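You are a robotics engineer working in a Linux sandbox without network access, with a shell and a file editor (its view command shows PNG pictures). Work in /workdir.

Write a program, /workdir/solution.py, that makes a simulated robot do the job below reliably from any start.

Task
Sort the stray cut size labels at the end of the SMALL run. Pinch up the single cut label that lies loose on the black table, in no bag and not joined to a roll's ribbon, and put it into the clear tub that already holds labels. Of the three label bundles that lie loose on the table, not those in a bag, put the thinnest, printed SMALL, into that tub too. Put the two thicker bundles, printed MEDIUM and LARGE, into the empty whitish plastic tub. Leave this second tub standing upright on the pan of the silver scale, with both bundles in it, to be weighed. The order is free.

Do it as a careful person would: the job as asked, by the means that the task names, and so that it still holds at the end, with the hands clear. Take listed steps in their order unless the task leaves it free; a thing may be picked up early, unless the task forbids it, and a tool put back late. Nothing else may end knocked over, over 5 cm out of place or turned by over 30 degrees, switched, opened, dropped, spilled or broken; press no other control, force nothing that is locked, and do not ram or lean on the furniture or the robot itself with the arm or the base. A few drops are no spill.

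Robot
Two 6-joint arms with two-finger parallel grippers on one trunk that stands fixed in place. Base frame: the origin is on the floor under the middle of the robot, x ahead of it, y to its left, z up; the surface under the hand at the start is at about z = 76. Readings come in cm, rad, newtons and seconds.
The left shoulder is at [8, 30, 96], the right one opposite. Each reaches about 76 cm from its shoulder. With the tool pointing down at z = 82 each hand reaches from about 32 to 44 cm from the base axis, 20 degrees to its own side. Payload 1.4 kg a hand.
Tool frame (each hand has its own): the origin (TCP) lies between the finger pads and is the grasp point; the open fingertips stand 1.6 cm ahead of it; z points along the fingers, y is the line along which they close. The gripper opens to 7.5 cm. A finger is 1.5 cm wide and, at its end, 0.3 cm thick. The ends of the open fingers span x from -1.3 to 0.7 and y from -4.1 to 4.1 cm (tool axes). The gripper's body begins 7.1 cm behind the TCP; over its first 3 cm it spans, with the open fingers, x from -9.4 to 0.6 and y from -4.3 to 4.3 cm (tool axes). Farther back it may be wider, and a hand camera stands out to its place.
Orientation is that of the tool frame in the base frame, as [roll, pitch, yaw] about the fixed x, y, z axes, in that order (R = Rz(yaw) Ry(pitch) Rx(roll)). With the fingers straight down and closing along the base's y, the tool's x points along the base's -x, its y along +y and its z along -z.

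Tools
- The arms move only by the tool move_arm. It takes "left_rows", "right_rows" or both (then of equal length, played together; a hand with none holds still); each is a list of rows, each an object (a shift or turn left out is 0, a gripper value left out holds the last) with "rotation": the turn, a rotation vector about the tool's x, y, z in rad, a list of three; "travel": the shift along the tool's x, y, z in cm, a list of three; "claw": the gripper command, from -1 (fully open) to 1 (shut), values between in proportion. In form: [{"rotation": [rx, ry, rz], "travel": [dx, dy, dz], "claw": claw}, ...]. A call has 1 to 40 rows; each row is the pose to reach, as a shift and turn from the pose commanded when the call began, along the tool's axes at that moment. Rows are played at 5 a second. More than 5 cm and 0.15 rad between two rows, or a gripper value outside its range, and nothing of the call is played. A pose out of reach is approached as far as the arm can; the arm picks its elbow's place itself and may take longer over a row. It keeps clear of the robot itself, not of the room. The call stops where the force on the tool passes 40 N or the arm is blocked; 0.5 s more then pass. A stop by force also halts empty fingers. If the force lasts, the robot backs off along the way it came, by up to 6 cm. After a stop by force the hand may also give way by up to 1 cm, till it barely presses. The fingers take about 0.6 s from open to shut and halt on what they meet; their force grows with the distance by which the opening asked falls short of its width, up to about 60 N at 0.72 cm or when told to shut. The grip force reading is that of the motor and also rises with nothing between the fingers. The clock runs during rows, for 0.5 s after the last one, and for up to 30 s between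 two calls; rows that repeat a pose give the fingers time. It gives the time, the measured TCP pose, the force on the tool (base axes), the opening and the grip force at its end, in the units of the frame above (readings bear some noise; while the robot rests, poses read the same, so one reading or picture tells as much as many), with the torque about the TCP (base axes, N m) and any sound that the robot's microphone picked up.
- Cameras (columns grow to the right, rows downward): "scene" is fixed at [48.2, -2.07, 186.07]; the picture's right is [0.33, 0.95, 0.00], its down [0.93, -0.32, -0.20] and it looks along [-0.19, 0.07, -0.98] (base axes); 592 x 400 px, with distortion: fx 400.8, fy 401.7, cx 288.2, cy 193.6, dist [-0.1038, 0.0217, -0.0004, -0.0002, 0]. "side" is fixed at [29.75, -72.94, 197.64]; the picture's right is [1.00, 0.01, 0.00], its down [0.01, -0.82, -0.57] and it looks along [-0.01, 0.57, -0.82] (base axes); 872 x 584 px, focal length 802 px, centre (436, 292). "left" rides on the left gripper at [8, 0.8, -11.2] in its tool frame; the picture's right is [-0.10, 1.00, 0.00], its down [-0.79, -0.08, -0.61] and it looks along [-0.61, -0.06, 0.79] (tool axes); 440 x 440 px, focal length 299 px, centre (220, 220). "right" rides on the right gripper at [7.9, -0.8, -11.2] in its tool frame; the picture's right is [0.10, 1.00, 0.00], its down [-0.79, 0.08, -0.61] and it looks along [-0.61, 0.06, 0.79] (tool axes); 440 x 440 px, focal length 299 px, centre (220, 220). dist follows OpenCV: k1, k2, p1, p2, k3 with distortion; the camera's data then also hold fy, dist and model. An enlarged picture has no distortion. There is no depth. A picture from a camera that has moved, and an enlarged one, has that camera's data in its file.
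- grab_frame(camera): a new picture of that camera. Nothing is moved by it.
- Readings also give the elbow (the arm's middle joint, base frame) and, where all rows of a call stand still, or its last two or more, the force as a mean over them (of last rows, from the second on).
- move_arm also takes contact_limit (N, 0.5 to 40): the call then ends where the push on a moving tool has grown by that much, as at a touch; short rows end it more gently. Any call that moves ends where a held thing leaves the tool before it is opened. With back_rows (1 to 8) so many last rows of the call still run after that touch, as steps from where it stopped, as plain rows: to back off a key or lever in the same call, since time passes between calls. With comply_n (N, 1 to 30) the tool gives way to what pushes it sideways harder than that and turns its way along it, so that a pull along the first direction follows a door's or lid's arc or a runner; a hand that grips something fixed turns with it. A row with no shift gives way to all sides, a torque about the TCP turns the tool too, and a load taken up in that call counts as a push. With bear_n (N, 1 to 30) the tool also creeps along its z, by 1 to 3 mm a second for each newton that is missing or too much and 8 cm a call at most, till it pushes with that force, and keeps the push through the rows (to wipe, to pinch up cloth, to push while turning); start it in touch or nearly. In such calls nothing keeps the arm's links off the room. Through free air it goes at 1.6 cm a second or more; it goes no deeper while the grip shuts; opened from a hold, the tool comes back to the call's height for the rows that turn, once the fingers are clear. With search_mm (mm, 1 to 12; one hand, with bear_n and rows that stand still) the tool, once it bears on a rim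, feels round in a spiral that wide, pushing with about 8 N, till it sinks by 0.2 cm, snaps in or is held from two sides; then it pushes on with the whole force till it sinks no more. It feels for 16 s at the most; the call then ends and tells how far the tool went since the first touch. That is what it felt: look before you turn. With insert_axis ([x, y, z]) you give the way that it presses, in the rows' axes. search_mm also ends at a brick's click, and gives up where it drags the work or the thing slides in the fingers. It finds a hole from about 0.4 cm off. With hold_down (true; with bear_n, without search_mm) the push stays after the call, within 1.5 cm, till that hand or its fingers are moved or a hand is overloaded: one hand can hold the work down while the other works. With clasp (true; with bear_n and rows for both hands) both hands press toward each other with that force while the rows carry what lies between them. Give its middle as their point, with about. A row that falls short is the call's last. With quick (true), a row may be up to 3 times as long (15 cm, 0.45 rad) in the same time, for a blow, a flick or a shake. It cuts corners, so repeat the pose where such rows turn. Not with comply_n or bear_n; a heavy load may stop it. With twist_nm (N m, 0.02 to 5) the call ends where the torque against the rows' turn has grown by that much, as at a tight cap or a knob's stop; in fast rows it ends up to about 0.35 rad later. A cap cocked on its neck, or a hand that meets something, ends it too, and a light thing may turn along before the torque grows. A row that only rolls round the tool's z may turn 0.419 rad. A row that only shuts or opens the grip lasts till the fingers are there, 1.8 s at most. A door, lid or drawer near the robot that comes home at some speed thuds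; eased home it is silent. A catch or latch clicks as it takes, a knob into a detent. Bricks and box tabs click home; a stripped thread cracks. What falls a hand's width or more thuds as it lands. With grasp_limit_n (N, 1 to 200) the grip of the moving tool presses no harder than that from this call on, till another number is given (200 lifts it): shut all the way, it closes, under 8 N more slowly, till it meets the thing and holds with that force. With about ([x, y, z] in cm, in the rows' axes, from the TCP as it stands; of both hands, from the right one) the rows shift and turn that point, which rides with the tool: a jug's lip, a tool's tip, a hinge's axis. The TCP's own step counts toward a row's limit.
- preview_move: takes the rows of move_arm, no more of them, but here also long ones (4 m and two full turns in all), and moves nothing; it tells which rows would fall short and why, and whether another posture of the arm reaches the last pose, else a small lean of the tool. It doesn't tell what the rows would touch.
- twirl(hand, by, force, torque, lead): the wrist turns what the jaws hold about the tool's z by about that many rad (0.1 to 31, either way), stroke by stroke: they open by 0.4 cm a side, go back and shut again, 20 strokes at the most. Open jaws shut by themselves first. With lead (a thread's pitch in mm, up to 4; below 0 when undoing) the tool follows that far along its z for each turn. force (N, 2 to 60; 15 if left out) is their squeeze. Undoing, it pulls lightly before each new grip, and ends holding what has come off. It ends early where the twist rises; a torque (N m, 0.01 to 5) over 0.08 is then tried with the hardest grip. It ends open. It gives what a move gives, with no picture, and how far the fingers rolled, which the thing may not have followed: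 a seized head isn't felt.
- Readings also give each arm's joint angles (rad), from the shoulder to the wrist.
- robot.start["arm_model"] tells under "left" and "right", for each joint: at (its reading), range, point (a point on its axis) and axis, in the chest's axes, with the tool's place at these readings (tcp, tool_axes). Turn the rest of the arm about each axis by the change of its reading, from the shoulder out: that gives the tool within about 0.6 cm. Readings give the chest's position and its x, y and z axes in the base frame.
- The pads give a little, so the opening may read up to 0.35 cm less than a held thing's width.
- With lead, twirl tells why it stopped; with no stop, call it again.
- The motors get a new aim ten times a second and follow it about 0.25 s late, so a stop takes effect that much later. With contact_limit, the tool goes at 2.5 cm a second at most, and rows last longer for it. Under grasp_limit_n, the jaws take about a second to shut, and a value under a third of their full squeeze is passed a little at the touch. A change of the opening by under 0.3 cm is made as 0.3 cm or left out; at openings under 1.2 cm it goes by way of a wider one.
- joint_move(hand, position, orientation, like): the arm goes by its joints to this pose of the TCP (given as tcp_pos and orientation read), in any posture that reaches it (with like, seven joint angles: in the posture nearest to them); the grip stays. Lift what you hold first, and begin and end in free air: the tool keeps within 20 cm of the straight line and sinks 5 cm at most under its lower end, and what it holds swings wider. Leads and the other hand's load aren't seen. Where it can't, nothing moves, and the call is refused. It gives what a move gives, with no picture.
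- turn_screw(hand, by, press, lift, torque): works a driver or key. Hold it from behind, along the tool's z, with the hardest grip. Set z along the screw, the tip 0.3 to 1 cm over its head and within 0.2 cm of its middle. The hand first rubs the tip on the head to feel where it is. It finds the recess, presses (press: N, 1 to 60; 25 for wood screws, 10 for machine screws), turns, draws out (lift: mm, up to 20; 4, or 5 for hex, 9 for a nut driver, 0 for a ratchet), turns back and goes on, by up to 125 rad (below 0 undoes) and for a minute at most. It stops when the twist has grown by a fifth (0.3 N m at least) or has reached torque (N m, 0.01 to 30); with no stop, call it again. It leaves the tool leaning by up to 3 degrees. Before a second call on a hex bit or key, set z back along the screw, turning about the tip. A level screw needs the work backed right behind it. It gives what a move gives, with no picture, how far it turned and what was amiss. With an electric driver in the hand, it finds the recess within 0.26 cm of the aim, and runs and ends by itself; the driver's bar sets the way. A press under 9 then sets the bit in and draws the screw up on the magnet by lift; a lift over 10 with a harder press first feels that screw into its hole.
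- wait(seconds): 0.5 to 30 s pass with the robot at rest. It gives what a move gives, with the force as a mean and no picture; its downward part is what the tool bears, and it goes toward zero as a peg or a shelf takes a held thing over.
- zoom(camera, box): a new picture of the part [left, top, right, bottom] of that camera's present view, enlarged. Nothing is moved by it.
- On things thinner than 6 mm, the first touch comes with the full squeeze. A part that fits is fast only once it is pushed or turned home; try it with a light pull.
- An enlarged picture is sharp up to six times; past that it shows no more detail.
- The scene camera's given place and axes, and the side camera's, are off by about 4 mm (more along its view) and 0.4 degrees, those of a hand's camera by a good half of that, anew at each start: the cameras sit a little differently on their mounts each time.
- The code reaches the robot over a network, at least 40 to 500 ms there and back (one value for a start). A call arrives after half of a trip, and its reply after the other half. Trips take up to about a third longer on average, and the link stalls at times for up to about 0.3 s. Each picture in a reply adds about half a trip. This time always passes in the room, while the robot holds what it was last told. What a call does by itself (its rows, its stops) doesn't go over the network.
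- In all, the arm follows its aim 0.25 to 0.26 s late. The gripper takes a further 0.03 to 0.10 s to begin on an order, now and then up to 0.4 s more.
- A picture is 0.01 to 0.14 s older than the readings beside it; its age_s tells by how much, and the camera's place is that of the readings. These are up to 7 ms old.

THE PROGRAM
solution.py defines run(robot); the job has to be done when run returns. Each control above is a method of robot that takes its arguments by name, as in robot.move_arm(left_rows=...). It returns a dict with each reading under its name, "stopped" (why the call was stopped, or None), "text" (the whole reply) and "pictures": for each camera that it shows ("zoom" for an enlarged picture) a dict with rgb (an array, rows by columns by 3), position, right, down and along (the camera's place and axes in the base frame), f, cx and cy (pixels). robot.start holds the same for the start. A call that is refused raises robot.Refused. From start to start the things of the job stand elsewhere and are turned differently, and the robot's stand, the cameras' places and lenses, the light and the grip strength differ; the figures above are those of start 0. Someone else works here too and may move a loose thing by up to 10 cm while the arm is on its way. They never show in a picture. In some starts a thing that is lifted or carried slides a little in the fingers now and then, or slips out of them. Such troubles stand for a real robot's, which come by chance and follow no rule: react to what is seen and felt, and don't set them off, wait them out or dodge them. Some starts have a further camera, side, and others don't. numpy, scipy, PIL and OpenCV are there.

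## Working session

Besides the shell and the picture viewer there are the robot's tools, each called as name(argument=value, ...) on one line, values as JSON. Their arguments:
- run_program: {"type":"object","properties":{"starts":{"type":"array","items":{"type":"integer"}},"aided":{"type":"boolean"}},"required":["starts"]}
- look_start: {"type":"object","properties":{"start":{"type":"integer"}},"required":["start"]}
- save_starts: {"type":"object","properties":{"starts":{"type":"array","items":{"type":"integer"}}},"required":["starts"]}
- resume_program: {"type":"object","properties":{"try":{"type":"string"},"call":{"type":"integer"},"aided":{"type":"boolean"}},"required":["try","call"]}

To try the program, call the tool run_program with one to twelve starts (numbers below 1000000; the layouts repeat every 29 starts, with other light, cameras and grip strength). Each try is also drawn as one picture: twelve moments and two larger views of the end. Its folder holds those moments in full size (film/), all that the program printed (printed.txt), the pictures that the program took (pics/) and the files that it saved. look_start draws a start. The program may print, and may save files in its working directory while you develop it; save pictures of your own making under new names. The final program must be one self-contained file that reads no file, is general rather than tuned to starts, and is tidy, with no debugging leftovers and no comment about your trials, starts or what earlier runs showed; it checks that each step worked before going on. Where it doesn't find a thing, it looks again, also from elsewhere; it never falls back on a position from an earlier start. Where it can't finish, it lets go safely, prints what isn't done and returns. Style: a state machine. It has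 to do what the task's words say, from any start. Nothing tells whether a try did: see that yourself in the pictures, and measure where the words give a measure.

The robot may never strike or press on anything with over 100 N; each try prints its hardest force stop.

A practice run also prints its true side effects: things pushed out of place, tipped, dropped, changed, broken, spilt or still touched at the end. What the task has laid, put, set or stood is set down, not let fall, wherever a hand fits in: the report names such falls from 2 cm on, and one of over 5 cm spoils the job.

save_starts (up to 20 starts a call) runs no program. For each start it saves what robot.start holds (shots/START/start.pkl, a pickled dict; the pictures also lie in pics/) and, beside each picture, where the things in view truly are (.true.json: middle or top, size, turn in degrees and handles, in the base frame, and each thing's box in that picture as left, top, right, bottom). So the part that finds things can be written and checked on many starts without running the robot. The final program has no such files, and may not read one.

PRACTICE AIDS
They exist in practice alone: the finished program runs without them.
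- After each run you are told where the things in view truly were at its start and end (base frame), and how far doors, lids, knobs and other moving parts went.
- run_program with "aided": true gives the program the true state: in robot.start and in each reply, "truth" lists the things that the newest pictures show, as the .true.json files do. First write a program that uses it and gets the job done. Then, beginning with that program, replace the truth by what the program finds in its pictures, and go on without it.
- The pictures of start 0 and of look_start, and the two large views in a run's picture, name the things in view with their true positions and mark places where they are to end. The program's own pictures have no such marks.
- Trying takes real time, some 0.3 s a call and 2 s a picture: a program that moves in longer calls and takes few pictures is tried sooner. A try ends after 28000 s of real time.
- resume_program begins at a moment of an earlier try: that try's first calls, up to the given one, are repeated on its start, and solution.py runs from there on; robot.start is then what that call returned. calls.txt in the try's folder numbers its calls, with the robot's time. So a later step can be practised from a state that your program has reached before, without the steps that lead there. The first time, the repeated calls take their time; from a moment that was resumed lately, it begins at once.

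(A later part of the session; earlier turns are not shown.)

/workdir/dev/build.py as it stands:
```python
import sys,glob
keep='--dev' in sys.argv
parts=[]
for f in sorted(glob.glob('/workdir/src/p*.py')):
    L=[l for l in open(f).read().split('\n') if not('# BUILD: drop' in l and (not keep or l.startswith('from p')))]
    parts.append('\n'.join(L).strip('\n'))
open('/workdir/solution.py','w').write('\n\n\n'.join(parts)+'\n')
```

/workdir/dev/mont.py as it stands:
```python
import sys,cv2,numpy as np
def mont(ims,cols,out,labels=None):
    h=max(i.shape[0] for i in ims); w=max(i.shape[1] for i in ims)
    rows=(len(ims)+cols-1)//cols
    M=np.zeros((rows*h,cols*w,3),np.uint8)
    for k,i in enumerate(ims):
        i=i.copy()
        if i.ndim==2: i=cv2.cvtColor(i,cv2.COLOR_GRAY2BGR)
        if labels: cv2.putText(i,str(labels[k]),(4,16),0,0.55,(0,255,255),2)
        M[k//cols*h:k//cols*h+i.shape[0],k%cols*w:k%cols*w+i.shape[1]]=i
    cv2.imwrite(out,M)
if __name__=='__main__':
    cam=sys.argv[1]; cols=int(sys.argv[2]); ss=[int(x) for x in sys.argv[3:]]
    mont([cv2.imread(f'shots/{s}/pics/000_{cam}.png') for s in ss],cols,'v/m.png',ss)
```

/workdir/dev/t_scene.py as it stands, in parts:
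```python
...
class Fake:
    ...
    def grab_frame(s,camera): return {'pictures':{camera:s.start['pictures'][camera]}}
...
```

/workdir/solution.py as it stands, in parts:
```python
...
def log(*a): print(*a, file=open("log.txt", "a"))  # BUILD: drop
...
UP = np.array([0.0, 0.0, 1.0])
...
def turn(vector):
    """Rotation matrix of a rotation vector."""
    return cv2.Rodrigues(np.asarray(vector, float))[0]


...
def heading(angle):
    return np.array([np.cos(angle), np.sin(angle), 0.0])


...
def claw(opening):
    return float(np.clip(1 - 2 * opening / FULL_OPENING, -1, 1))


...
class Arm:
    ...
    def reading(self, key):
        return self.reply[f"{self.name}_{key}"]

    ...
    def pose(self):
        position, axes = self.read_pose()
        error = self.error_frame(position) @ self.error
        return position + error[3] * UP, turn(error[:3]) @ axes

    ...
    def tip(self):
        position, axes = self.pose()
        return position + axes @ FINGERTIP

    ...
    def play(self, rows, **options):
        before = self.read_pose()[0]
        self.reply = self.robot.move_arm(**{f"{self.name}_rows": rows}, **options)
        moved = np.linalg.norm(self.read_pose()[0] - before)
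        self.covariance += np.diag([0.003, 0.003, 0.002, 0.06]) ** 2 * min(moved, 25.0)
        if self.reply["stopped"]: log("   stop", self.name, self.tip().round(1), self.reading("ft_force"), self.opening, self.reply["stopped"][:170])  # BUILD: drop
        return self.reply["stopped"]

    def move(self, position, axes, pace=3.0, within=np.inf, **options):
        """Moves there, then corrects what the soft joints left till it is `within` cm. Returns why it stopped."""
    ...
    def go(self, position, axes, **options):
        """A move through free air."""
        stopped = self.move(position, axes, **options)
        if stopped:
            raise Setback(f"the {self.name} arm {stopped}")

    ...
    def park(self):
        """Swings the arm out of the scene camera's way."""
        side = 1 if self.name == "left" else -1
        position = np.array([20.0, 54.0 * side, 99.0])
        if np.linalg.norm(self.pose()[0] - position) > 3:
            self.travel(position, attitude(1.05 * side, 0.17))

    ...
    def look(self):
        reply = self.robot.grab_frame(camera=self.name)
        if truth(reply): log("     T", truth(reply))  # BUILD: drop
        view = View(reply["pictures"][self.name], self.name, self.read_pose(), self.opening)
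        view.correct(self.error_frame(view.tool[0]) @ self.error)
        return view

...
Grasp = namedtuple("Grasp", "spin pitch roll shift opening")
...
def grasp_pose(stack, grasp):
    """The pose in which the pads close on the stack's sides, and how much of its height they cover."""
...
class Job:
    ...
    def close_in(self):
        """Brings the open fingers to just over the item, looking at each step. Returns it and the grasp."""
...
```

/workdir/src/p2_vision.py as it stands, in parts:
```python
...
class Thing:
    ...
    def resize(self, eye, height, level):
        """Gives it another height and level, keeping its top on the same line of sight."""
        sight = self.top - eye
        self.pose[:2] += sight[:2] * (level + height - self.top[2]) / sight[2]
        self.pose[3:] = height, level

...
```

run_program(starts=[7,9,14,15], aided=true)

```text
start 7: the program ran to its end; ended at 43 s after 31 calls; force stops 0; side effects: none; picture: runs/017_start7/film.png
truly, at the start (base frame, cm): single cut label middle [27.5, -25.0, 76.0], its own corners [[26.4, -21.9, 76.0], [24.2, -24.6, 76.0], [28.6, -28.1, 76.1], [30.8, -25.3, 76.0]], 100% lying open; label tub middle [47.3, -24.2, 81.9], turned -90.0 degrees; bundle of 100 SMALL labels middle [28.7, 9.0, 76.8], turned 122.0 degrees; bundle of 150 MEDIUM labels middle [28.6, 16.2, 77.2], turned -118.0 degrees; spare tub middle [42.0, 17.0, 81.9], turned -90.0 degrees; bundle of 200 LARGE labels middle [27.7, 27.0, 77.6], turned 172.0 degrees; kitchen scale pan top [59.0, 21.8, 77.8], turned 0.0 degrees; fourth label of the ribbon middle [38.1, -30.7, 80.9], its own corners [[36.0, -28.7, 80.1], [35.5, -32.2, 80.1], [40.3, -32.8, 80.3], [40.8, -29.3, 80.3]], 99% lying open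; label roll middle [38.1, -30.7, 78.7], turned -97.0 degrees; end label of the ribbon middle [30.0, -29.7, 76.0], its own corners [[33.0, -28.4, 76.0], [32.6, -31.8, 76.0], [27.0, -31.1, 76.0], [27.4, -27.7, 76.0]], 100% lying open; second label of the ribbon middle [35.6, -30.4, 76.0], its own corners [[38.6, -29.1, 76.0], [38.2, -32.5, 76.0], [32.6, -31.8, 76.0], [33.1, -28.4, 76.0]], 100% lying open; third label of the ribbon middle [40.2, -31.0, 77.8], its own corners [[40.8, -29.3, 80.3], [40.4, -32.8, 80.3], [38.2, -32.5, 76.0], [38.7, -29.1, 76.0]], 54% lying open; care label middle [33.1, -39.8, 76.7], its own corners [[30.1, -38.4, 76.6], [30.4, -41.8, 76.6], [36.0, -41.2, 76.4], [35.6, -37.7, 76.3]], 100% lying open; care label middle [36.2, -38.0, 76.2], its own corners [[39.5, -38.6, 76.0], [38.3, -35.4, 76.1], [33.0, -37.2, 76.1], [34.2, -40.5, 76.2]], 100% lying open; size label middle [33.0, -39.9, 76.3], its own corners [[29.8, -39.2, 76.7], [30.9, -42.5, 76.5], [36.3, -40.6, 76.3], [35.1, -37.3, 76.2]], 100% lying open; brand label middle [34.3, -39.7, 76.1], its own corners [[33.5, -42.9, 76.1], [36.8, -41.9, 76.0], [35.2, -36.5, 76.1], [31.9, -37.5, 76.1]], 100% lying open
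truly, at the end (base frame, cm): single cut label middle [27.9, -25.0, 76.5], its own corners [[27.7, -22.8, 76.7], [25.4, -25.3, 77.0], [28.9, -27.4, 77.0], [30.4, -24.4, 76.1]], 91% lying open; label tub middle [47.3, -24.2, 81.9], turned -90.0 degrees; bundle of 100 SMALL labels middle [28.7, 9.0, 76.8], turned 122.0 degrees; bundle of 150 MEDIUM labels middle [28.6, 16.2, 77.2], turned -118.0 degrees; spare tub middle [42.0, 17.0, 81.9], turned -90.0 degrees; bundle of 200 LARGE labels middle [27.7, 27.0, 77.6], turned 172.0 degrees; kitchen scale pan top [59.0, 21.8, 77.8], turned 0.0 degrees; end label of the ribbon middle [30.0, -29.7, 76.0], its own corners [[33.0, -28.4, 76.0], [32.6, -31.8, 76.0], [27.0, -31.1, 76.0], [27.4, -27.7, 76.0]], 100% lying open; second label of the ribbon middle [35.6, -30.4, 76.0], its own corners [[38.6, -29.1, 76.0], [38.2, -32.5, 76.0], [32.6, -31.8, 76.0], [33.1, -28.4, 76.0]], 100% lying open; fourth label of the ribbon middle [38.1, -30.7, 80.9], its own corners [[36.0, -28.7, 80.1], [35.5, -32.2, 80.1], [40.3, -32.8, 80.3], [40.8, -29.3, 80.3]], 99% lying open; label roll middle [38.1, -30.7, 78.7], turned -97.0 degrees; brand label middle [36.6, -15.7, 76.7], its own corners [[39.5, -17.0, 77.1], [38.9, -13.7, 77.8], [33.6, -14.3, 76.1], [34.1, -17.8, 76.0]], 100% lying open; third label of the ribbon middle [40.2, -31.0, 77.8], its own corners [[40.8, -29.3, 80.3], [40.4, -32.8, 80.3], [38.2, -32.5, 76.0], [38.7, -29.1, 76.0]], 54% lying open; brand label middle [36.8, -15.4, 76.8], its own corners [[38.6, -18.2, 76.9], [40.0, -15.1, 77.8], [35.1, -12.5, 76.7], [33.6, -15.6, 76.1]], 100% lying open; ribbon end of the tied rolls middle [27.5, -11.1, 83.7], its own corners [[32.2, -7.5, 82.7], [22.2, -9.4, 80.8], [21.7, -8.9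, 84.2], [32.2, -7.5, 86.2]], 53% lying open; brand label middle [38.3, -16.4, 77.1], its own corners [[35.2, -15.6, 76.3], [36.4, -18.9, 76.1], [41.4, -17.2, 77.9], [40.2, -13.9, 78.2]], 100% lying open

start 9: the program ran to its end; ended at 45 s after 27 calls; force stops 0; side effects: none; picture: runs/017_start9/film.png
truly, at the start (base frame, cm): single cut label middle [27.5, -25.0, 76.0], its own corners [[26.4, -21.9, 76.0], [24.2, -24.6, 76.0], [28.6, -28.1, 76.1], [30.8, -25.3, 76.0]], 100% lying open; label tub middle [47.3, -24.2, 81.9], turned -90.0 degrees; bundle of 100 SMALL labels middle [29.5, 7.0, 76.8], turned 8.0 degrees; bundle of 150 MEDIUM labels middle [29.7, 18.0, 77.2], turned -171.0 degrees; spare tub middle [41.0, 15.6, 81.9], turned -85.0 degrees; bundle of 200 LARGE labels middle [28.2, 31.2, 77.6], turned 176.0 degrees; kitchen scale pan top [59.0, 21.8, 77.8], turned 0.0 degrees; fourth label of the ribbon middle [38.1, -30.7, 80.9], its own corners [[36.0, -28.7, 80.1], [35.5, -32.2, 80.1], [40.3, -32.8, 80.3], [40.8, -29.3, 80.3]], 99% lying open; label roll middle [38.1, -30.7, 78.7], turned -97.0 degrees; end label of the ribbon middle [30.0, -29.7, 76.0], its own corners [[33.0, -28.4, 76.0], [32.6, -31.8, 76.0], [27.0, -31.1, 76.0], [27.4, -27.7, 76.0]], 100% lying open; second label of the ribbon middle [35.6, -30.4, 76.0], its own corners [[38.6, -29.1, 76.0], [38.2, -32.5, 76.0], [32.6, -31.8, 76.0], [33.1, -28.4, 76.0]], 100% lying open; third label of the ribbon middle [40.2, -31.0, 77.8], its own corners [[40.8, -29.3, 80.3], [40.4, -32.8, 80.3], [38.2, -32.5, 76.0], [38.7, -29.1, 76.0]], 54% lying open; care label middle [33.1, -39.8, 76.7], its own corners [[30.1, -38.4, 76.6], [30.4, -41.8, 76.6], [36.0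, -41.2, 76.4], [35.6, -37.7, 76.3]], 100% lying open; care label middle [36.2, -38.0, 76.2], its own corners [[39.5, -38.6, 76.0], [38.3, -35.4, 76.1], [33.0, -37.2, 76.1], [34.2, -40.5, 76.2]], 100% lying open; size label middle [33.0, -39.9, 76.3], its own corners [[29.8, -39.2, 76.7], [30.9, -42.5, 76.5], [36.3, -40.6, 76.3], [35.1, -37.3, 76.2]], 100% lying open; brand label middle [34.3, -39.7, 76.1], its own corners [[33.5, -42.9, 76.1], [36.8, -41.9, 76.0], [35.2, -36.5, 76.1], [31.9, -37.5, 76.1]], 100% lying open
truly, at the end (base frame, cm): single cut label middle [27.2, -25.0, 76.3], its own corners [[26.3, -22.0, 76.0], [24.2, -24.7, 76.3], [28.0, -27.9, 76.3], [30.3, -25.3, 76.0]], 100% lying open; label tub middle [47.3, -24.2, 81.9], turned -90.0 degrees; bundle of 100 SMALL labels middle [29.5, 7.0, 76.8], turned 8.0 degrees; bundle of 150 MEDIUM labels middle [29.7, 18.0, 77.2], turned -171.0 degrees; spare tub middle [41.0, 15.6, 81.9], turned -85.0 degrees; bundle of 200 LARGE labels middle [28.2, 31.2, 77.6], turned 176.0 degrees; kitchen scale pan top [59.0, 21.8, 77.8], turned 0.0 degrees; end label of the ribbon middle [30.0, -29.7, 76.0], its own corners [[33.0, -28.4, 76.0], [32.6, -31.8, 76.0], [27.0, -31.1, 76.0], [27.4, -27.7, 76.0]], 100% lying open; fourth label of the ribbon middle [38.1, -30.7, 80.9], its own corners [[36.0, -28.7, 80.1], [35.5, -32.2, 80.1], [40.3, -32.8, 80.3], [40.8, -29.3, 80.3]], 99% lying open; label roll middle [38.1, -30.7, 78.7], turned -97.0 degrees; second label of the ribbon middle [35.6, -30.4, 76.0], its own corners [[38.6, -29.0, 76.0], [38.2, -32.5, 76.0], [32.6, -31.8, 76.0], [33.1, -28.4, 76.0]], 100% lying open; ribbon end of the tied rolls middle [27.5, -11.1, 83.7], its own corners [[32.2, -7.5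, 82.7], [22.2, -9.4, 80.8], [21.7, -8.9, 84.2], [32.2, -7.5, 86.2]], 53% lying open; third label of the ribbon middle [40.2, -31.0, 77.8], its own corners [[40.8, -29.3, 80.3], [40.4, -32.8, 80.2], [38.2, -32.5, 76.0], [38.7, -29.1, 76.0]], 54% lying open; brand label middle [36.6, -15.7, 76.7], its own corners [[39.5, -17.0, 77.1], [38.9, -13.7, 77.8], [33.6, -14.3, 76.1], [34.1, -17.8, 76.0]], 100% lying open; brand label middle [36.8, -15.4, 76.8], its own corners [[38.6, -18.2, 76.9], [40.0, -15.1, 77.8], [35.1, -12.5, 76.7], [33.6, -15.6, 76.1]], 100% lying open; brand label middle [38.3, -16.4, 77.1], its own corners [[35.2, -15.6, 76.3], [36.4, -18.9, 76.1], [41.4, -17.2, 77.9], [40.2, -13.9, 78.2]], 100% lying open

start 14: the program ran to its end; ended at 52 s after 30 calls; force stops 0; side effects: label held is still touched; picture: runs/017_start14/film.png
truly, at the start (base frame, cm): single cut label middle [27.5, -20.0, 76.0], its own corners [[26.4, -16.9, 76.0], [24.2, -19.6, 76.0], [28.6, -23.1, 76.1], [30.8, -20.3, 76.0]], 100% lying open; label tub middle [47.3, -19.2, 81.9], turned -90.0 degrees; bundle of 100 SMALL labels middle [26.5, 14.7, 76.8], turned 140.0 degrees; bundle of 150 MEDIUM labels middle [29.8, 21.8, 77.2], turned 87.0 degrees; spare tub middle [42.0, 22.0, 81.9], turned -90.0 degrees; bundle of 200 LARGE labels middle [29.5, 30.4, 77.6], turned 150.0 degrees; kitchen scale pan top [59.0, 26.8, 77.8], turned 0.0 degrees; fourth label of the ribbon middle [38.1, -25.7, 80.9], its own corners [[36.0, -23.7, 80.1], [35.5, -27.2, 80.1], [40.3, -27.8, 80.3], [40.8, -24.3, 80.3]], 99% lying open; label roll middle [38.1, -25.7, 78.7], turned -97.0 degrees; brand label middle [39.5, -34.2, 76.9], its own corners [[37.5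, -36.9, 76.8], [40.9, -37.1, 77.0], [41.3, -31.5, 76.5], [37.8, -31.3, 76.3]], 100% lying open; care label middle [42.6, -32.3, 76.5], its own corners [[43.7, -35.4, 76.8], [45.9, -32.6, 76.5], [41.5, -29.2, 76.4], [39.3, -31.8, 76.2]], 100% lying open; brand label middle [39.2, -33.8, 76.7], its own corners [[38.4, -30.5, 76.3], [36.0, -33.0, 76.4], [39.9, -37.0, 76.8], [42.4, -34.5, 77.0]], 100% lying open; brand label middle [40.1, -31.6, 76.1], its own corners [[43.3, -32.3, 76.1], [42.2, -29.0, 76.1], [36.8, -30.8, 76.2], [38.0, -34.1, 76.2]], 100% lying open; size label middle [41.2, -32.9, 76.4], its own corners [[42.0, -29.7, 76.3], [38.7, -30.8, 76.1], [40.3, -36.1, 76.4], [43.7, -35.0, 76.7]], 100% lying open; brand label middle [42.7, -34.8, 77.1], its own corners [[39.7, -33.6, 77.2], [40.3, -37.1, 77.1], [45.8, -36.0, 76.6], [45.2, -32.6, 76.9]], 100% lying open; care label middle [40.9, -35.2, 76.7], its own corners [[43.7, -33.5, 76.7], [40.6, -31.9, 76.5], [38.1, -37.0, 76.5], [41.2, -38.5, 76.7]], 100% lying open
truly, at the end (base frame, cm): single cut label middle [27.4, -20.2, 83.0], its own corners [[28.3, -18.8, 83.7], [26.6, -20.9, 81.7], [27.3, -21.9, 81.8], [27.9, -18.7, 81.9]], 40% lying open; label tub middle [47.3, -19.2, 81.9], turned -90.0 degrees; bundle of 100 SMALL labels middle [26.5, 14.7, 76.8], turned 140.0 degrees; bundle of 150 MEDIUM labels middle [29.8, 21.8, 77.2], turned 87.0 degrees; spare tub middle [42.0, 22.0, 81.9], turned -90.0 degrees; bundle of 200 LARGE labels middle [29.5, 30.4, 77.6], turned 150.0 degrees; kitchen scale pan top [59.0, 26.8, 77.8], turned 0.0 degrees; end label of the ribbon middle [30.0, -24.7, 76.0], its own corners [[33.0, -23.4, 76.0], [32.6, -26.8, 76.0], [27.0, -26.1, 76.0], [27.4, -22.7,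 76.0]], 100% lying open; fourth label of the ribbon middle [38.1, -25.7, 80.9], its own corners [[36.0, -23.7, 80.1], [35.5, -27.2, 80.1], [40.3, -27.8, 80.3], [40.8, -24.3, 80.3]], 99% lying open; second label of the ribbon middle [35.6, -25.4, 76.0], its own corners [[38.6, -24.1, 76.0], [38.2, -27.5, 76.0], [32.6, -26.8, 76.0], [33.1, -23.4, 76.0]], 100% lying open; label roll middle [38.1, -25.7, 78.7], turned -97.0 degrees; ribbon end of the tied rolls middle [27.5, -6.1, 83.7], its own corners [[32.2, -2.5, 82.7], [22.2, -4.4, 80.8], [21.7, -3.9, 84.2], [32.2, -2.5, 86.2]], 53% lying open; brand label middle [36.6, -10.7, 76.7], its own corners [[39.5, -12.0, 77.1], [38.9, -8.7, 77.8], [33.6, -9.3, 76.1], [34.1, -12.8, 76.0]], 100% lying open; brand label middle [36.8, -10.4, 76.8], its own corners [[38.6, -13.2, 76.9], [40.0, -10.1, 77.8], [35.1, -7.5, 76.7], [33.6, -10.6, 76.1]], 100% lying open; brand label middle [38.3, -11.4, 77.1], its own corners [[35.2, -10.6, 76.3], [36.4, -13.9, 76.1], [41.4, -12.2, 77.9], [40.2, -8.9, 78.2]], 100% lying open; care label middle [33.1, -34.8, 76.7], its own corners [[30.1, -33.4, 76.6], [30.4, -36.8, 76.6], [36.0, -36.2, 76.4], [35.6, -32.7, 76.3]], 100% lying open

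start 15: the program ran to its end; ended at 55 s after 30 calls; force stops 0; side effects: label held is still touched; picture: runs/017_start15/film.png
truly, at the start (base frame, cm): single cut label middle [32.5, -20.0, 76.0], its own corners [[31.4, -16.9, 76.0], [29.2, -19.6, 76.0], [33.6, -23.1, 76.1], [35.8, -20.3, 76.0]], 100% lying open; label tub middle [52.3, -19.2, 81.9], turned -90.0 degrees; bundle of 100 SMALL labels middle [31.2, 12.2, 76.8], turned 118.0 degrees; bundle of 150 MEDIUM labels middle [35.3, 24.0, 77.2], turned 155.0 degrees; spare tub middle [47.0, 22.0, 81.9], turned -90.0 degrees; bundle of 200 LARGE labels middle [38.1, 38.4, 77.6], turned 84.0 degrees; kitchen scale pan top [64.0, 26.8, 77.8], turned 0.0 degrees; fourth label of the ribbon middle [43.1, -25.7, 80.9], its own corners [[41.0, -23.7, 80.1], [40.5, -27.2, 80.1], [45.3, -27.8, 80.3], [45.8, -24.3, 80.3]], 99% lying open; label roll middle [43.1, -25.7, 78.7], turned -97.0 degrees; third label of the ribbon middle [45.2, -26.0, 77.8], its own corners [[45.8, -24.3, 80.3], [45.4, -27.8, 80.3], [43.2, -27.5, 76.0], [43.7, -24.1, 76.0]], 54% lying open; care label middle [38.1, -34.8, 76.7], its own corners [[35.1, -33.4, 76.6], [35.4, -36.8, 76.6], [41.0, -36.2, 76.4], [40.6, -32.7, 76.3]], 100% lying open; care label middle [41.2, -33.0, 76.2], its own corners [[44.5, -33.6, 76.0], [43.3, -30.4, 76.1], [38.0, -32.2, 76.1], [39.2, -35.5, 76.2]], 100% lying open; size label middle [41.1, -34.8, 76.5], its own corners [[38.0, -33.4, 77.1], [38.4, -36.9, 76.8], [44.1, -36.2, 76.5], [43.7, -32.7, 76.6]], 100% lying open; brand label middle [44.5, -34.2, 76.9], its own corners [[42.5, -36.9, 76.8], [45.9, -37.1, 77.0], [46.3, -31.5, 76.5], [42.8, -31.3, 76.3]], 100% lying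 open; brand label middle [44.2, -33.8, 76.7], its own corners [[43.4, -30.5, 76.3], [41.0, -33.0, 76.4], [44.9, -37.0, 76.8], [47.4, -34.5, 77.0]], 100% lying open; second label of the ribbon middle [40.6, -25.4, 76.0], its own corners [[43.6, -24.1, 76.0], [43.2, -27.5, 76.0], [37.6, -26.8, 76.0], [38.1, -23.4, 76.0]], 100% lying open
truly, at the end (base frame, cm): single cut label middle [32.4, -19.7, 82.4], its own corners [[33.3, -18.1, 82.6], [30.9, -19.9, 81.1], [31.9, -21.8, 82.5], [34.4, -19.4, 82.0]], 56% lying open; label tub middle [52.3, -19.2, 81.9], turned -90.0 degrees; bundle of 100 SMALL labels middle [31.2, 12.2, 76.8], turned 118.0 degrees; bundle of 150 MEDIUM labels middle [35.3, 24.0, 77.2], turned 155.0 degrees; spare tub middle [47.0, 22.0, 81.9], turned -90.0 degrees; bundle of 200 LARGE labels middle [38.1, 38.4, 77.6], turned 84.0 degrees; kitchen scale pan top [64.0, 26.8, 77.8], turned 0.0 degrees; end label of the ribbon middle [35.0, -24.7, 76.0], its own corners [[38.0, -23.4, 76.0], [37.6, -26.8, 76.0], [32.0, -26.1, 76.0], [32.4, -22.7, 76.0]], 100% lying open; fourth label of the ribbon middle [43.1, -25.7, 80.9], its own corners [[41.0, -23.7, 80.1], [40.5, -27.2, 80.1], [45.3, -27.8, 80.3], [45.8, -24.3, 80.3]], 99% lying open; second label of the ribbon middle [40.6, -25.4, 76.0], its own corners [[43.6, -24.1, 76.0], [43.2, -27.5, 76.0], [37.6, -26.8, 76.0], [38.1, -23.4, 76.0]], 100% lying open; ribbon end of the tied rolls middle [32.5, -6.1, 83.7], its own corners [[37.2, -2.5, 82.7], [27.2, -4.4, 80.8], [26.7, -3.9, 84.2], [37.2, -2.5, 86.2]], 53% lying open; label roll middle [43.1, -25.7, 78.7], turned -97.0 degrees; brand label middle [41.6, -10.7, 76.7], its own corners [[44.5, -12.0, 77.1], [43.9, -8.7, 77.8], [38.6,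 -9.3, 76.1], [39.1, -12.8, 76.0]], 100% lying open; brand label middle [41.8, -10.4, 76.8], its own corners [[43.6, -13.2, 76.9], [45.0, -10.1, 77.8], [40.1, -7.5, 76.7], [38.6, -10.6, 76.1]], 100% lying open; brand label middle [43.3, -11.4, 77.1], its own corners [[40.2, -10.6, 76.3], [41.4, -13.9, 76.1], [46.4, -12.2, 77.9], [45.2, -8.9, 78.2]], 100% lying open; third label of the ribbon middle [45.2, -26.0, 77.8], its own corners [[45.8, -24.3, 80.3], [45.4, -27.8, 80.3], [43.2, -27.5, 76.0], [43.7, -24.1, 76.0]], 54% lying open
```

```bash
cd /workdir && for d in runs/017_*; do echo == $d; grep -E "^X|stop|SETB" $d/log.txt | cut -c1-170; grep sight $d/log.txt | tail -1; done
```

```text
== runs/017_start14
X bear [ 0.1   0.15 -0.67] [-2.2, -1.2, 20.4] 4.4
X shut 0.39 [-1.7, 0.4, 20.9] [-0.05  0.25 -0.71] [27.7, -20.1, 76.1] top 77.0 open 0.81
X lifted 0.11 [ 27.  -19.   83.3] [27.4, -20.2, 83.0] top 84.7 open 0.4
  sight Stack [27.33, -18.88, 5.63] n 1 s 0.98 [-3.3  3.2] -0.55 [ 27.  -18.8  77. ]
== runs/017_start15
X bear [-0.1  -0.05  0.15] [-4.0, -2.3, 19.7] 4.4
X shut 0.31 [-4.0, -0.7, 19.5] [-0.1  -0.07  0.14] [32.4, -19.8, 76.1] top 76.9 open 0.81
X lifted 0.17 [ 32.2 -19.9  82.9] [32.4, -19.7, 82.4] top 83.7 open 0.56
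  sight Stack [32.56, -19.85, 5.63] n 1 s 0.98 [ 1.3 -0.3] 0.1 [ 32.7 -19.9  77. ]
== runs/017_start7
X bear [ 0.53  0.18 -0.61] [-2.1, -0.7, 20.0] 4.4
X shut 0.06 [-2.1, 0.8, 19.9] [ 0.32  0.17 -0.63] [27.6, -25.1, 76.0] top 76.0 open 0.91
   stop right [ 27.2 -25.1  77.7] [0.4, 0.4, 0.2] 0.0 stopped in row 6 (right hand): the held thing left the tool; the commanded pose is now the measured one
X lifted 0.0 [ 27.2 -25.1  77.7] [27.9, -25.0, 76.5] top 77.0 open 0.91
  sight Stack [27.24, -25.12, 5.66] n 1 s 1.00 [0.6 1. ] -0.58 [ 27.3 -24.9  77.1]
== runs/017_start9
X bear [ 0.12  0.01 -0.44] [-4.0, 2.2, 19.2] 4.39
   stop right [ 27.1 -26.1  75.7] [-3.2, 0.0, 2.5] 3.2 stopped in row 3 (right hand): the held thing left the tool; the commanded pose is now the measured one
X shut 3.2 [-3.2, 0.0, 2.5] [ 0.04 -0.36 -0.28] [27.3, -25.0, 76.1] top 76.5 open 1.0
X lifted 3.2 [ 26.9 -26.1  85.3] [27.2, -25.0, 76.3] top 76.8 open 1.0
  sight Stack [27.01, -25.73, 5.6] n 1 s 0.98 [-2.  -2.5] -0.32 [ 27.  -25.8  77.1]
```

```bash
cd /workdir && python3 - <<'E'
import sys,glob,cv2
sys.path.insert(0,'dev')
from mont import mont
ims=[];L=[]
for k in (-3,-2,-1):
  for s in (7,9,14,15):
    f=sorted(glob.glob(f'runs/017_start{s}/pics/*right.png'))[k]
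    im=cv2.imread(f)[120:290,110:330]
    ims.append(cv2.resize(im,None,fx=1.7,fy=1.7,interpolation=cv2.INTER_CUBIC));L.append(s)
mont(ims,4,'v/m.png',L)
E
```

```text
(no output)
```

View /workdir/v/m.png

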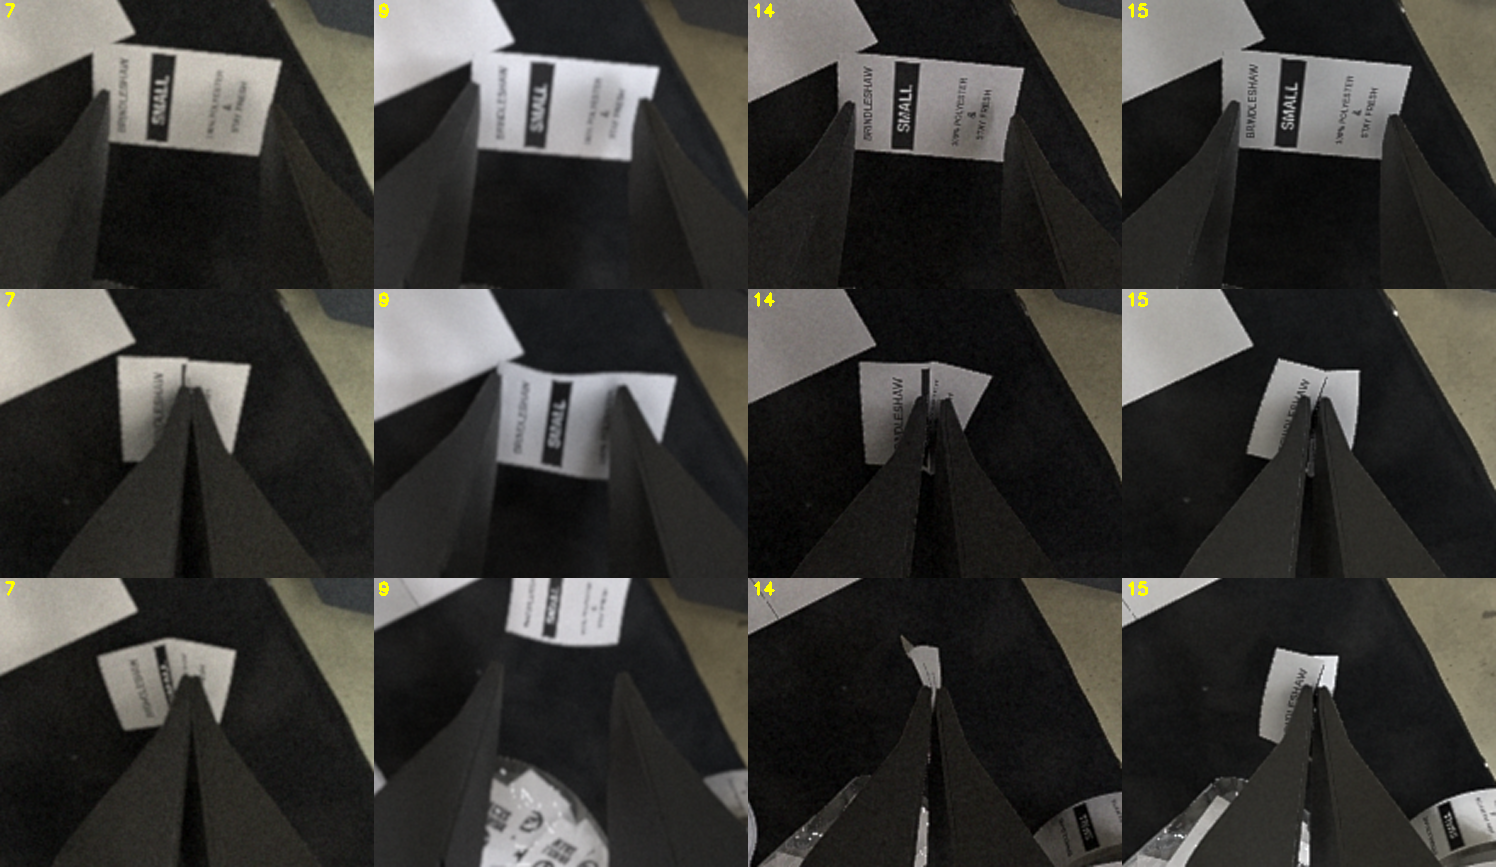

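```bash
cd /workdir && for d in runs/011_* runs/014_* runs/01[023]_*; do echo == $d; awk '/pinch_label/{f=1} f&&/bear|stop|pinched/{print} /pinched/{if(f){getline; print; f=0}}' $d/log.txt | cut -c1-110 | head -7; done 2>/dev/null; for d in runs/009_*; do echo == $d; grep -vE "^\(" $d/printed.txt | cut -c1-130| head -12; done
```

```text
== runs/011_start0
  bear [ 27.24 -24.    75.54] [-1.9, -1.9, 9.9]
  pinched 0.14
deposit ['label'] 45.1 5
== runs/011_start1
  bear [ 32.31 -24.89  75.96] [-3.0, -1.5, 10.2]
  pinched 0.15
deposit ['label'] 39.7 5
== runs/011_start2
  bear [ 32.18 -24.88  75.87] [0.0, -1.8, 10.0]
   stop right [ 31.9 -24.9  76. ] [0.5, -0.4, 0.6] 1.1 stopped in row 14 (right hand): the held thing left the
  pinched 0.17
deposit ['label'] 44.7 3
== runs/011_start3
  bear [ 27.19 -19.38  75.79] [-1.9, -3.2, 11.7]
   stop right [ 27.5 -19.1  75.8] [-0.3, -0.6, 0.7] 2.94 stopped in row 8 (right hand): the held thing left th
   stop right [ 27.4 -19.1  75.8] [0.8, -0.5, 0.2] 1.22 stopped in row 5 (right hand): the held thing left the
  pinched 0.14
deposit ['label'] 41.0 3
== runs/011_start5
== runs/011_start6
  bear [ 32.38 -29.62  75.87] [-0.9, -0.9, 10.3]
  pinched 0.15
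deposit ['label'] 33.8 4
== runs/014_start27
  bear [ 27.47 -19.6   76.19] [-0.8, -2.4, 10.7]
   stop right [ 27.4 -19.7  76.3] [0.3, -0.2, 0.9] 1.14 stopped in row 14 (right hand): the held thing left th
  pinched 0.18 [ 27.2 -19.7  79.8]
     T single cu[26.5,-19.2,81.2] label tub[47.3,-19.2,81.9] 100 SMALL[26.1,12.7,76.8] 150 MEDIU[29.9,19.1,77.
== runs/014_start3
  bear [ 27.34 -19.27  75.75] [-2.1, -1.9, 10.4]
   stop right [ 27.6 -19.1  75.8] [-1.4, -1.0, 1.6] 1.27 stopped in row 14 (right hand): the held thing left t
  pinched 0.11 [ 27.4 -19.2  79.4]
     T single cu[27.5,-19.8,81.4] label tub[47.3,-19.2,81.9] 100 SMALL[27.4,13.6,76.8] 150 MEDIU[27.4,20.3,77.
== runs/014_start5
  bear [ 32.33 -20.26  75.91] [-0.4, -0.5, 10.1]
  pinched 0.15 [ 31.7 -20.5  78.1]
     T single cu[31.6,-20.7,79.4] label tub[52.3,-19.2,81.9] 100 SMALL[34.0,11.0,76.8] 150 MEDIU[31.3,21.1,77.
== runs/014_start6
  bear [ 32.44 -29.65  75.89] [-0.7, -1.1, 9.7]
  pinched 0.0 [ 31.8 -29.6  78.1]
     T single cu[39.7,-32.3,76.2] label tub[52.3,-29.2,81.9] 100 SMALL[31.7,2.2,76.8] 150 MEDIU[31.8,11.3,77.2
== runs/010_start4
== runs/012_start3
== runs/013_start3
== runs/009_start6
==  10 1 None 0.84 True [ 32.57 -29.9    5.63] [ 0.  -2.1 -0. ]
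bear F 11.3 op 5.59 g 0.0 z 75.76 roll 0.004  ([32.5, -30.0, 76.0], 76.1, 1.0)
3.8 F 14.2 op 3.88 g 4.5 z 75.71 roll -0.003  ([32.6, -29.9, 76.0], 76.0, 1.0)
3.15 F -0.1 op 2.96 g 0.0 z 75.85 roll -0.008 stopped in row 2 (right hand): the held thing left ([32.6, -29.8, 76.7], 77.7, 1.0)
2.5 F 10.4 op 2.39 g 2.3 z 75.76 roll -0.003  ([33.0, -29.9, 76.8], 78.1, 1.0)
1.3 F 11.6 op 1.22 g 3.0 z 75.74 roll -0.003  ([33.0, -30.0, 76.9], 78.2, 0.81)
shut F 13.0 op 0.34 g 7.2 z 75.73 roll -0.002  ([32.9, -30.0, 76.8], 78.3, 0.56)
up F -2.0 op 0.15 g 55.7 z 81.31 roll -0.011  ([32.7, -29.9, 82.2], 83.8, 0.45)
== runs/009_start7
==  14 2 None 0.81 True [ 27.   -24.55   5.66] [-0.1 -0.3 -0. ]
bear F 16.3 op 5.61 g 0.5 z 75.21 roll 0.001  ([27.5, -25.0, 76.0], 76.1, 1.0)
3.8 F 15.7 op 3.91 g 6.1 z 75.22 roll 0.001  ([27.5, -25.0, 76.0], 76.1, 1.0)
3.15 F 0.6 op 3.32 g 0.1 z 75.38 roll -0.008 stopped in row 2 (right hand): the held thing left ([27.2, -25.1, 76.7], 78.0, 1.0)
2.5 F 15.0 op 2.36 g 0.6 z 75.28 roll -0.017  ([27.1, -25.2, 77.2], 79.0, 0.91)
1.3 F 17.0 op 1.3 g 0.1 z 75.25 roll -0.032  ([27.4, -25.9, 80.9], 84.0, 0.45)
shut F 16.3 op 0.0 g 53.1 z 75.23 roll -0.013  ([27.7, -25.5, 80.9], 83.9, 0.35)
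up F -2.5 op 0.0 g 53.3 z 81.07 roll -0.01  ([27.7, -25.5, 86.6], 89.6, 0.35)
== runs/009_start8
==  10 1 6 0.85 True [ 32.74 -25.17   5.63] [ 0.  -2.1 -0. ]
bear F 11.2 op 5.59 g 0.8 z 75.84 roll 0.003  ([32.5, -25.0, 76.0], 76.1, 1.0)
3.8 F 13.4 op 4.72 g 4.1 z 75.81 roll -0.009  ([32.5, -25.0, 76.0], 76.1, 1.0)
3.15 F 11.8 op 4.7 g 3.2 z 75.81 roll -0.009  ([32.5, -25.0, 76.0], 76.1, 1.0)
2.5 F 12.4 op 4.4 g 4.9 z 75.81 roll -0.009  ([32.5, -25.0, 76.0], 76.1, 1.0)
1.3 F 12.1 op 4.05 g 3.6 z 75.81 roll -0.009  ([32.5, -25.0, 76.0], 76.1, 1.0)
shut F 14.3 op 0.14 g 56.1 z 75.82 roll -0.009  ([32.3, -25.1, 76.8], 78.0, 0.5)
up F -1.8 op 0.14 g 56.7 z 81.33 roll -0.014  ([32.1, -24.8, 82.3], 83.6, 0.61)
== runs/009_start9
==  7 2 None 0.86 True [ 26.88 -24.65   5.59] [-2.9 -1.6  0. ]
bear F 9.1 op 5.61 g 0.6 z 75.43 roll 0.003  ([27.5, -25.0, 76.0], 76.1, 1.0)
3.8 F 11.1 op 3.88 g 2.5 z 75.41 roll -0.004  ([27.4, -25.1, 76.0], 76.1, 1.0)
3.15 F 0.4 op 3.26 g 0.0 z 75.46 roll -0.011 stopped in row 1 (right hand): the held thing left ([27.3, -25.2, 76.8], 77.5, 1.0)
2.5 F 9.1 op 2.55 g 0.3 z 75.4 roll -0.0  ([27.4, -25.3, 77.1], 78.0, 1.0)
1.3 F 10.0 op 1.36 g 0.9 z 75.38 roll -0.002  ([27.5, -25.4, 77.2], 78.2, 0.76)
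shut F 10.9 op 0.14 g 58.0 z 75.4 roll -0.005  ([27.6, -25.3, 77.1], 78.4, 0.4)
up F -1.9 op 0.14 g 58.0 z 81.7 roll -0.013  ([27.3, -25.3, 83.4], 84.7, 0.45)
```

```bash
cd /workdir && cat > dev/x_pinch.py <<'E'

def grasp_choices(stack):
    return [Grasp(spin, 0, 0, 0, OPEN) for spin in (np.pi / 2, -np.pi / 2)]
OPEN, FORCE, OFF = 5.2, 14, -0.9
def lab(r):
    for t in r.get('truth', []):
        if 'single' in t['name']: return f"{t['centre']} top {t['top_z']} open {t['lies_open']}"
class X(Job):
    def pinch_label(self):
        arm = self.arm
        label, grasp = self.close_in()
        position, axes, _ = grasp_pose(label, grasp)
        arm.go(position + 0.5 * UP + OFF * heading(label.yaw), axes, pace=1.5, within=0.15)
        arm.play([{}] * 12, bear_n=FORCE)
        log("X bear", (turn(-label.yaw * UP) @ (arm.tip() - label.top)).round(2), arm.reading("ft_force"), arm.opening); arm.look()
        for _ in range(4):
            steps = np.append(np.arange(arm.opening - 0.4, 0.2, -0.4), [0] * 4)
            if not arm.play([{"claw": claw(step)} for step in steps], bear_n=FORCE):
                break
            log("X part", arm.opening, arm.reading("ft_force"), lab(self.robot.grab_frame(camera='right')))
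            arm.play([{}] * 10, bear_n=FORCE)
        log("X shut", arm.opening, arm.reading("ft_force"), (arm.tip() - label.top).round(2), lab(self.robot.grab_frame(camera='right')))
        position, axes = arm.pose()
        arm.move(position + 10 * UP, axes, pace=1.0)
        log("X lifted", arm.opening, arm.tip().round(1), lab(self.robot.grab_frame(camera='right')))
        arm.park()
        return None
    def finish(self): return None
def run(robot):
    X(robot).run()
E
python3 dev/build.py --dev && cat dev/x_pinch.py >> solution.py
cat > dev/xs.sh <<'E'
for d in runs/$1_*; do echo == $d; grep -E "^X|stop|SETB" $d/log.txt | cut -c1-120; done
E
```

```text
(no output)
```

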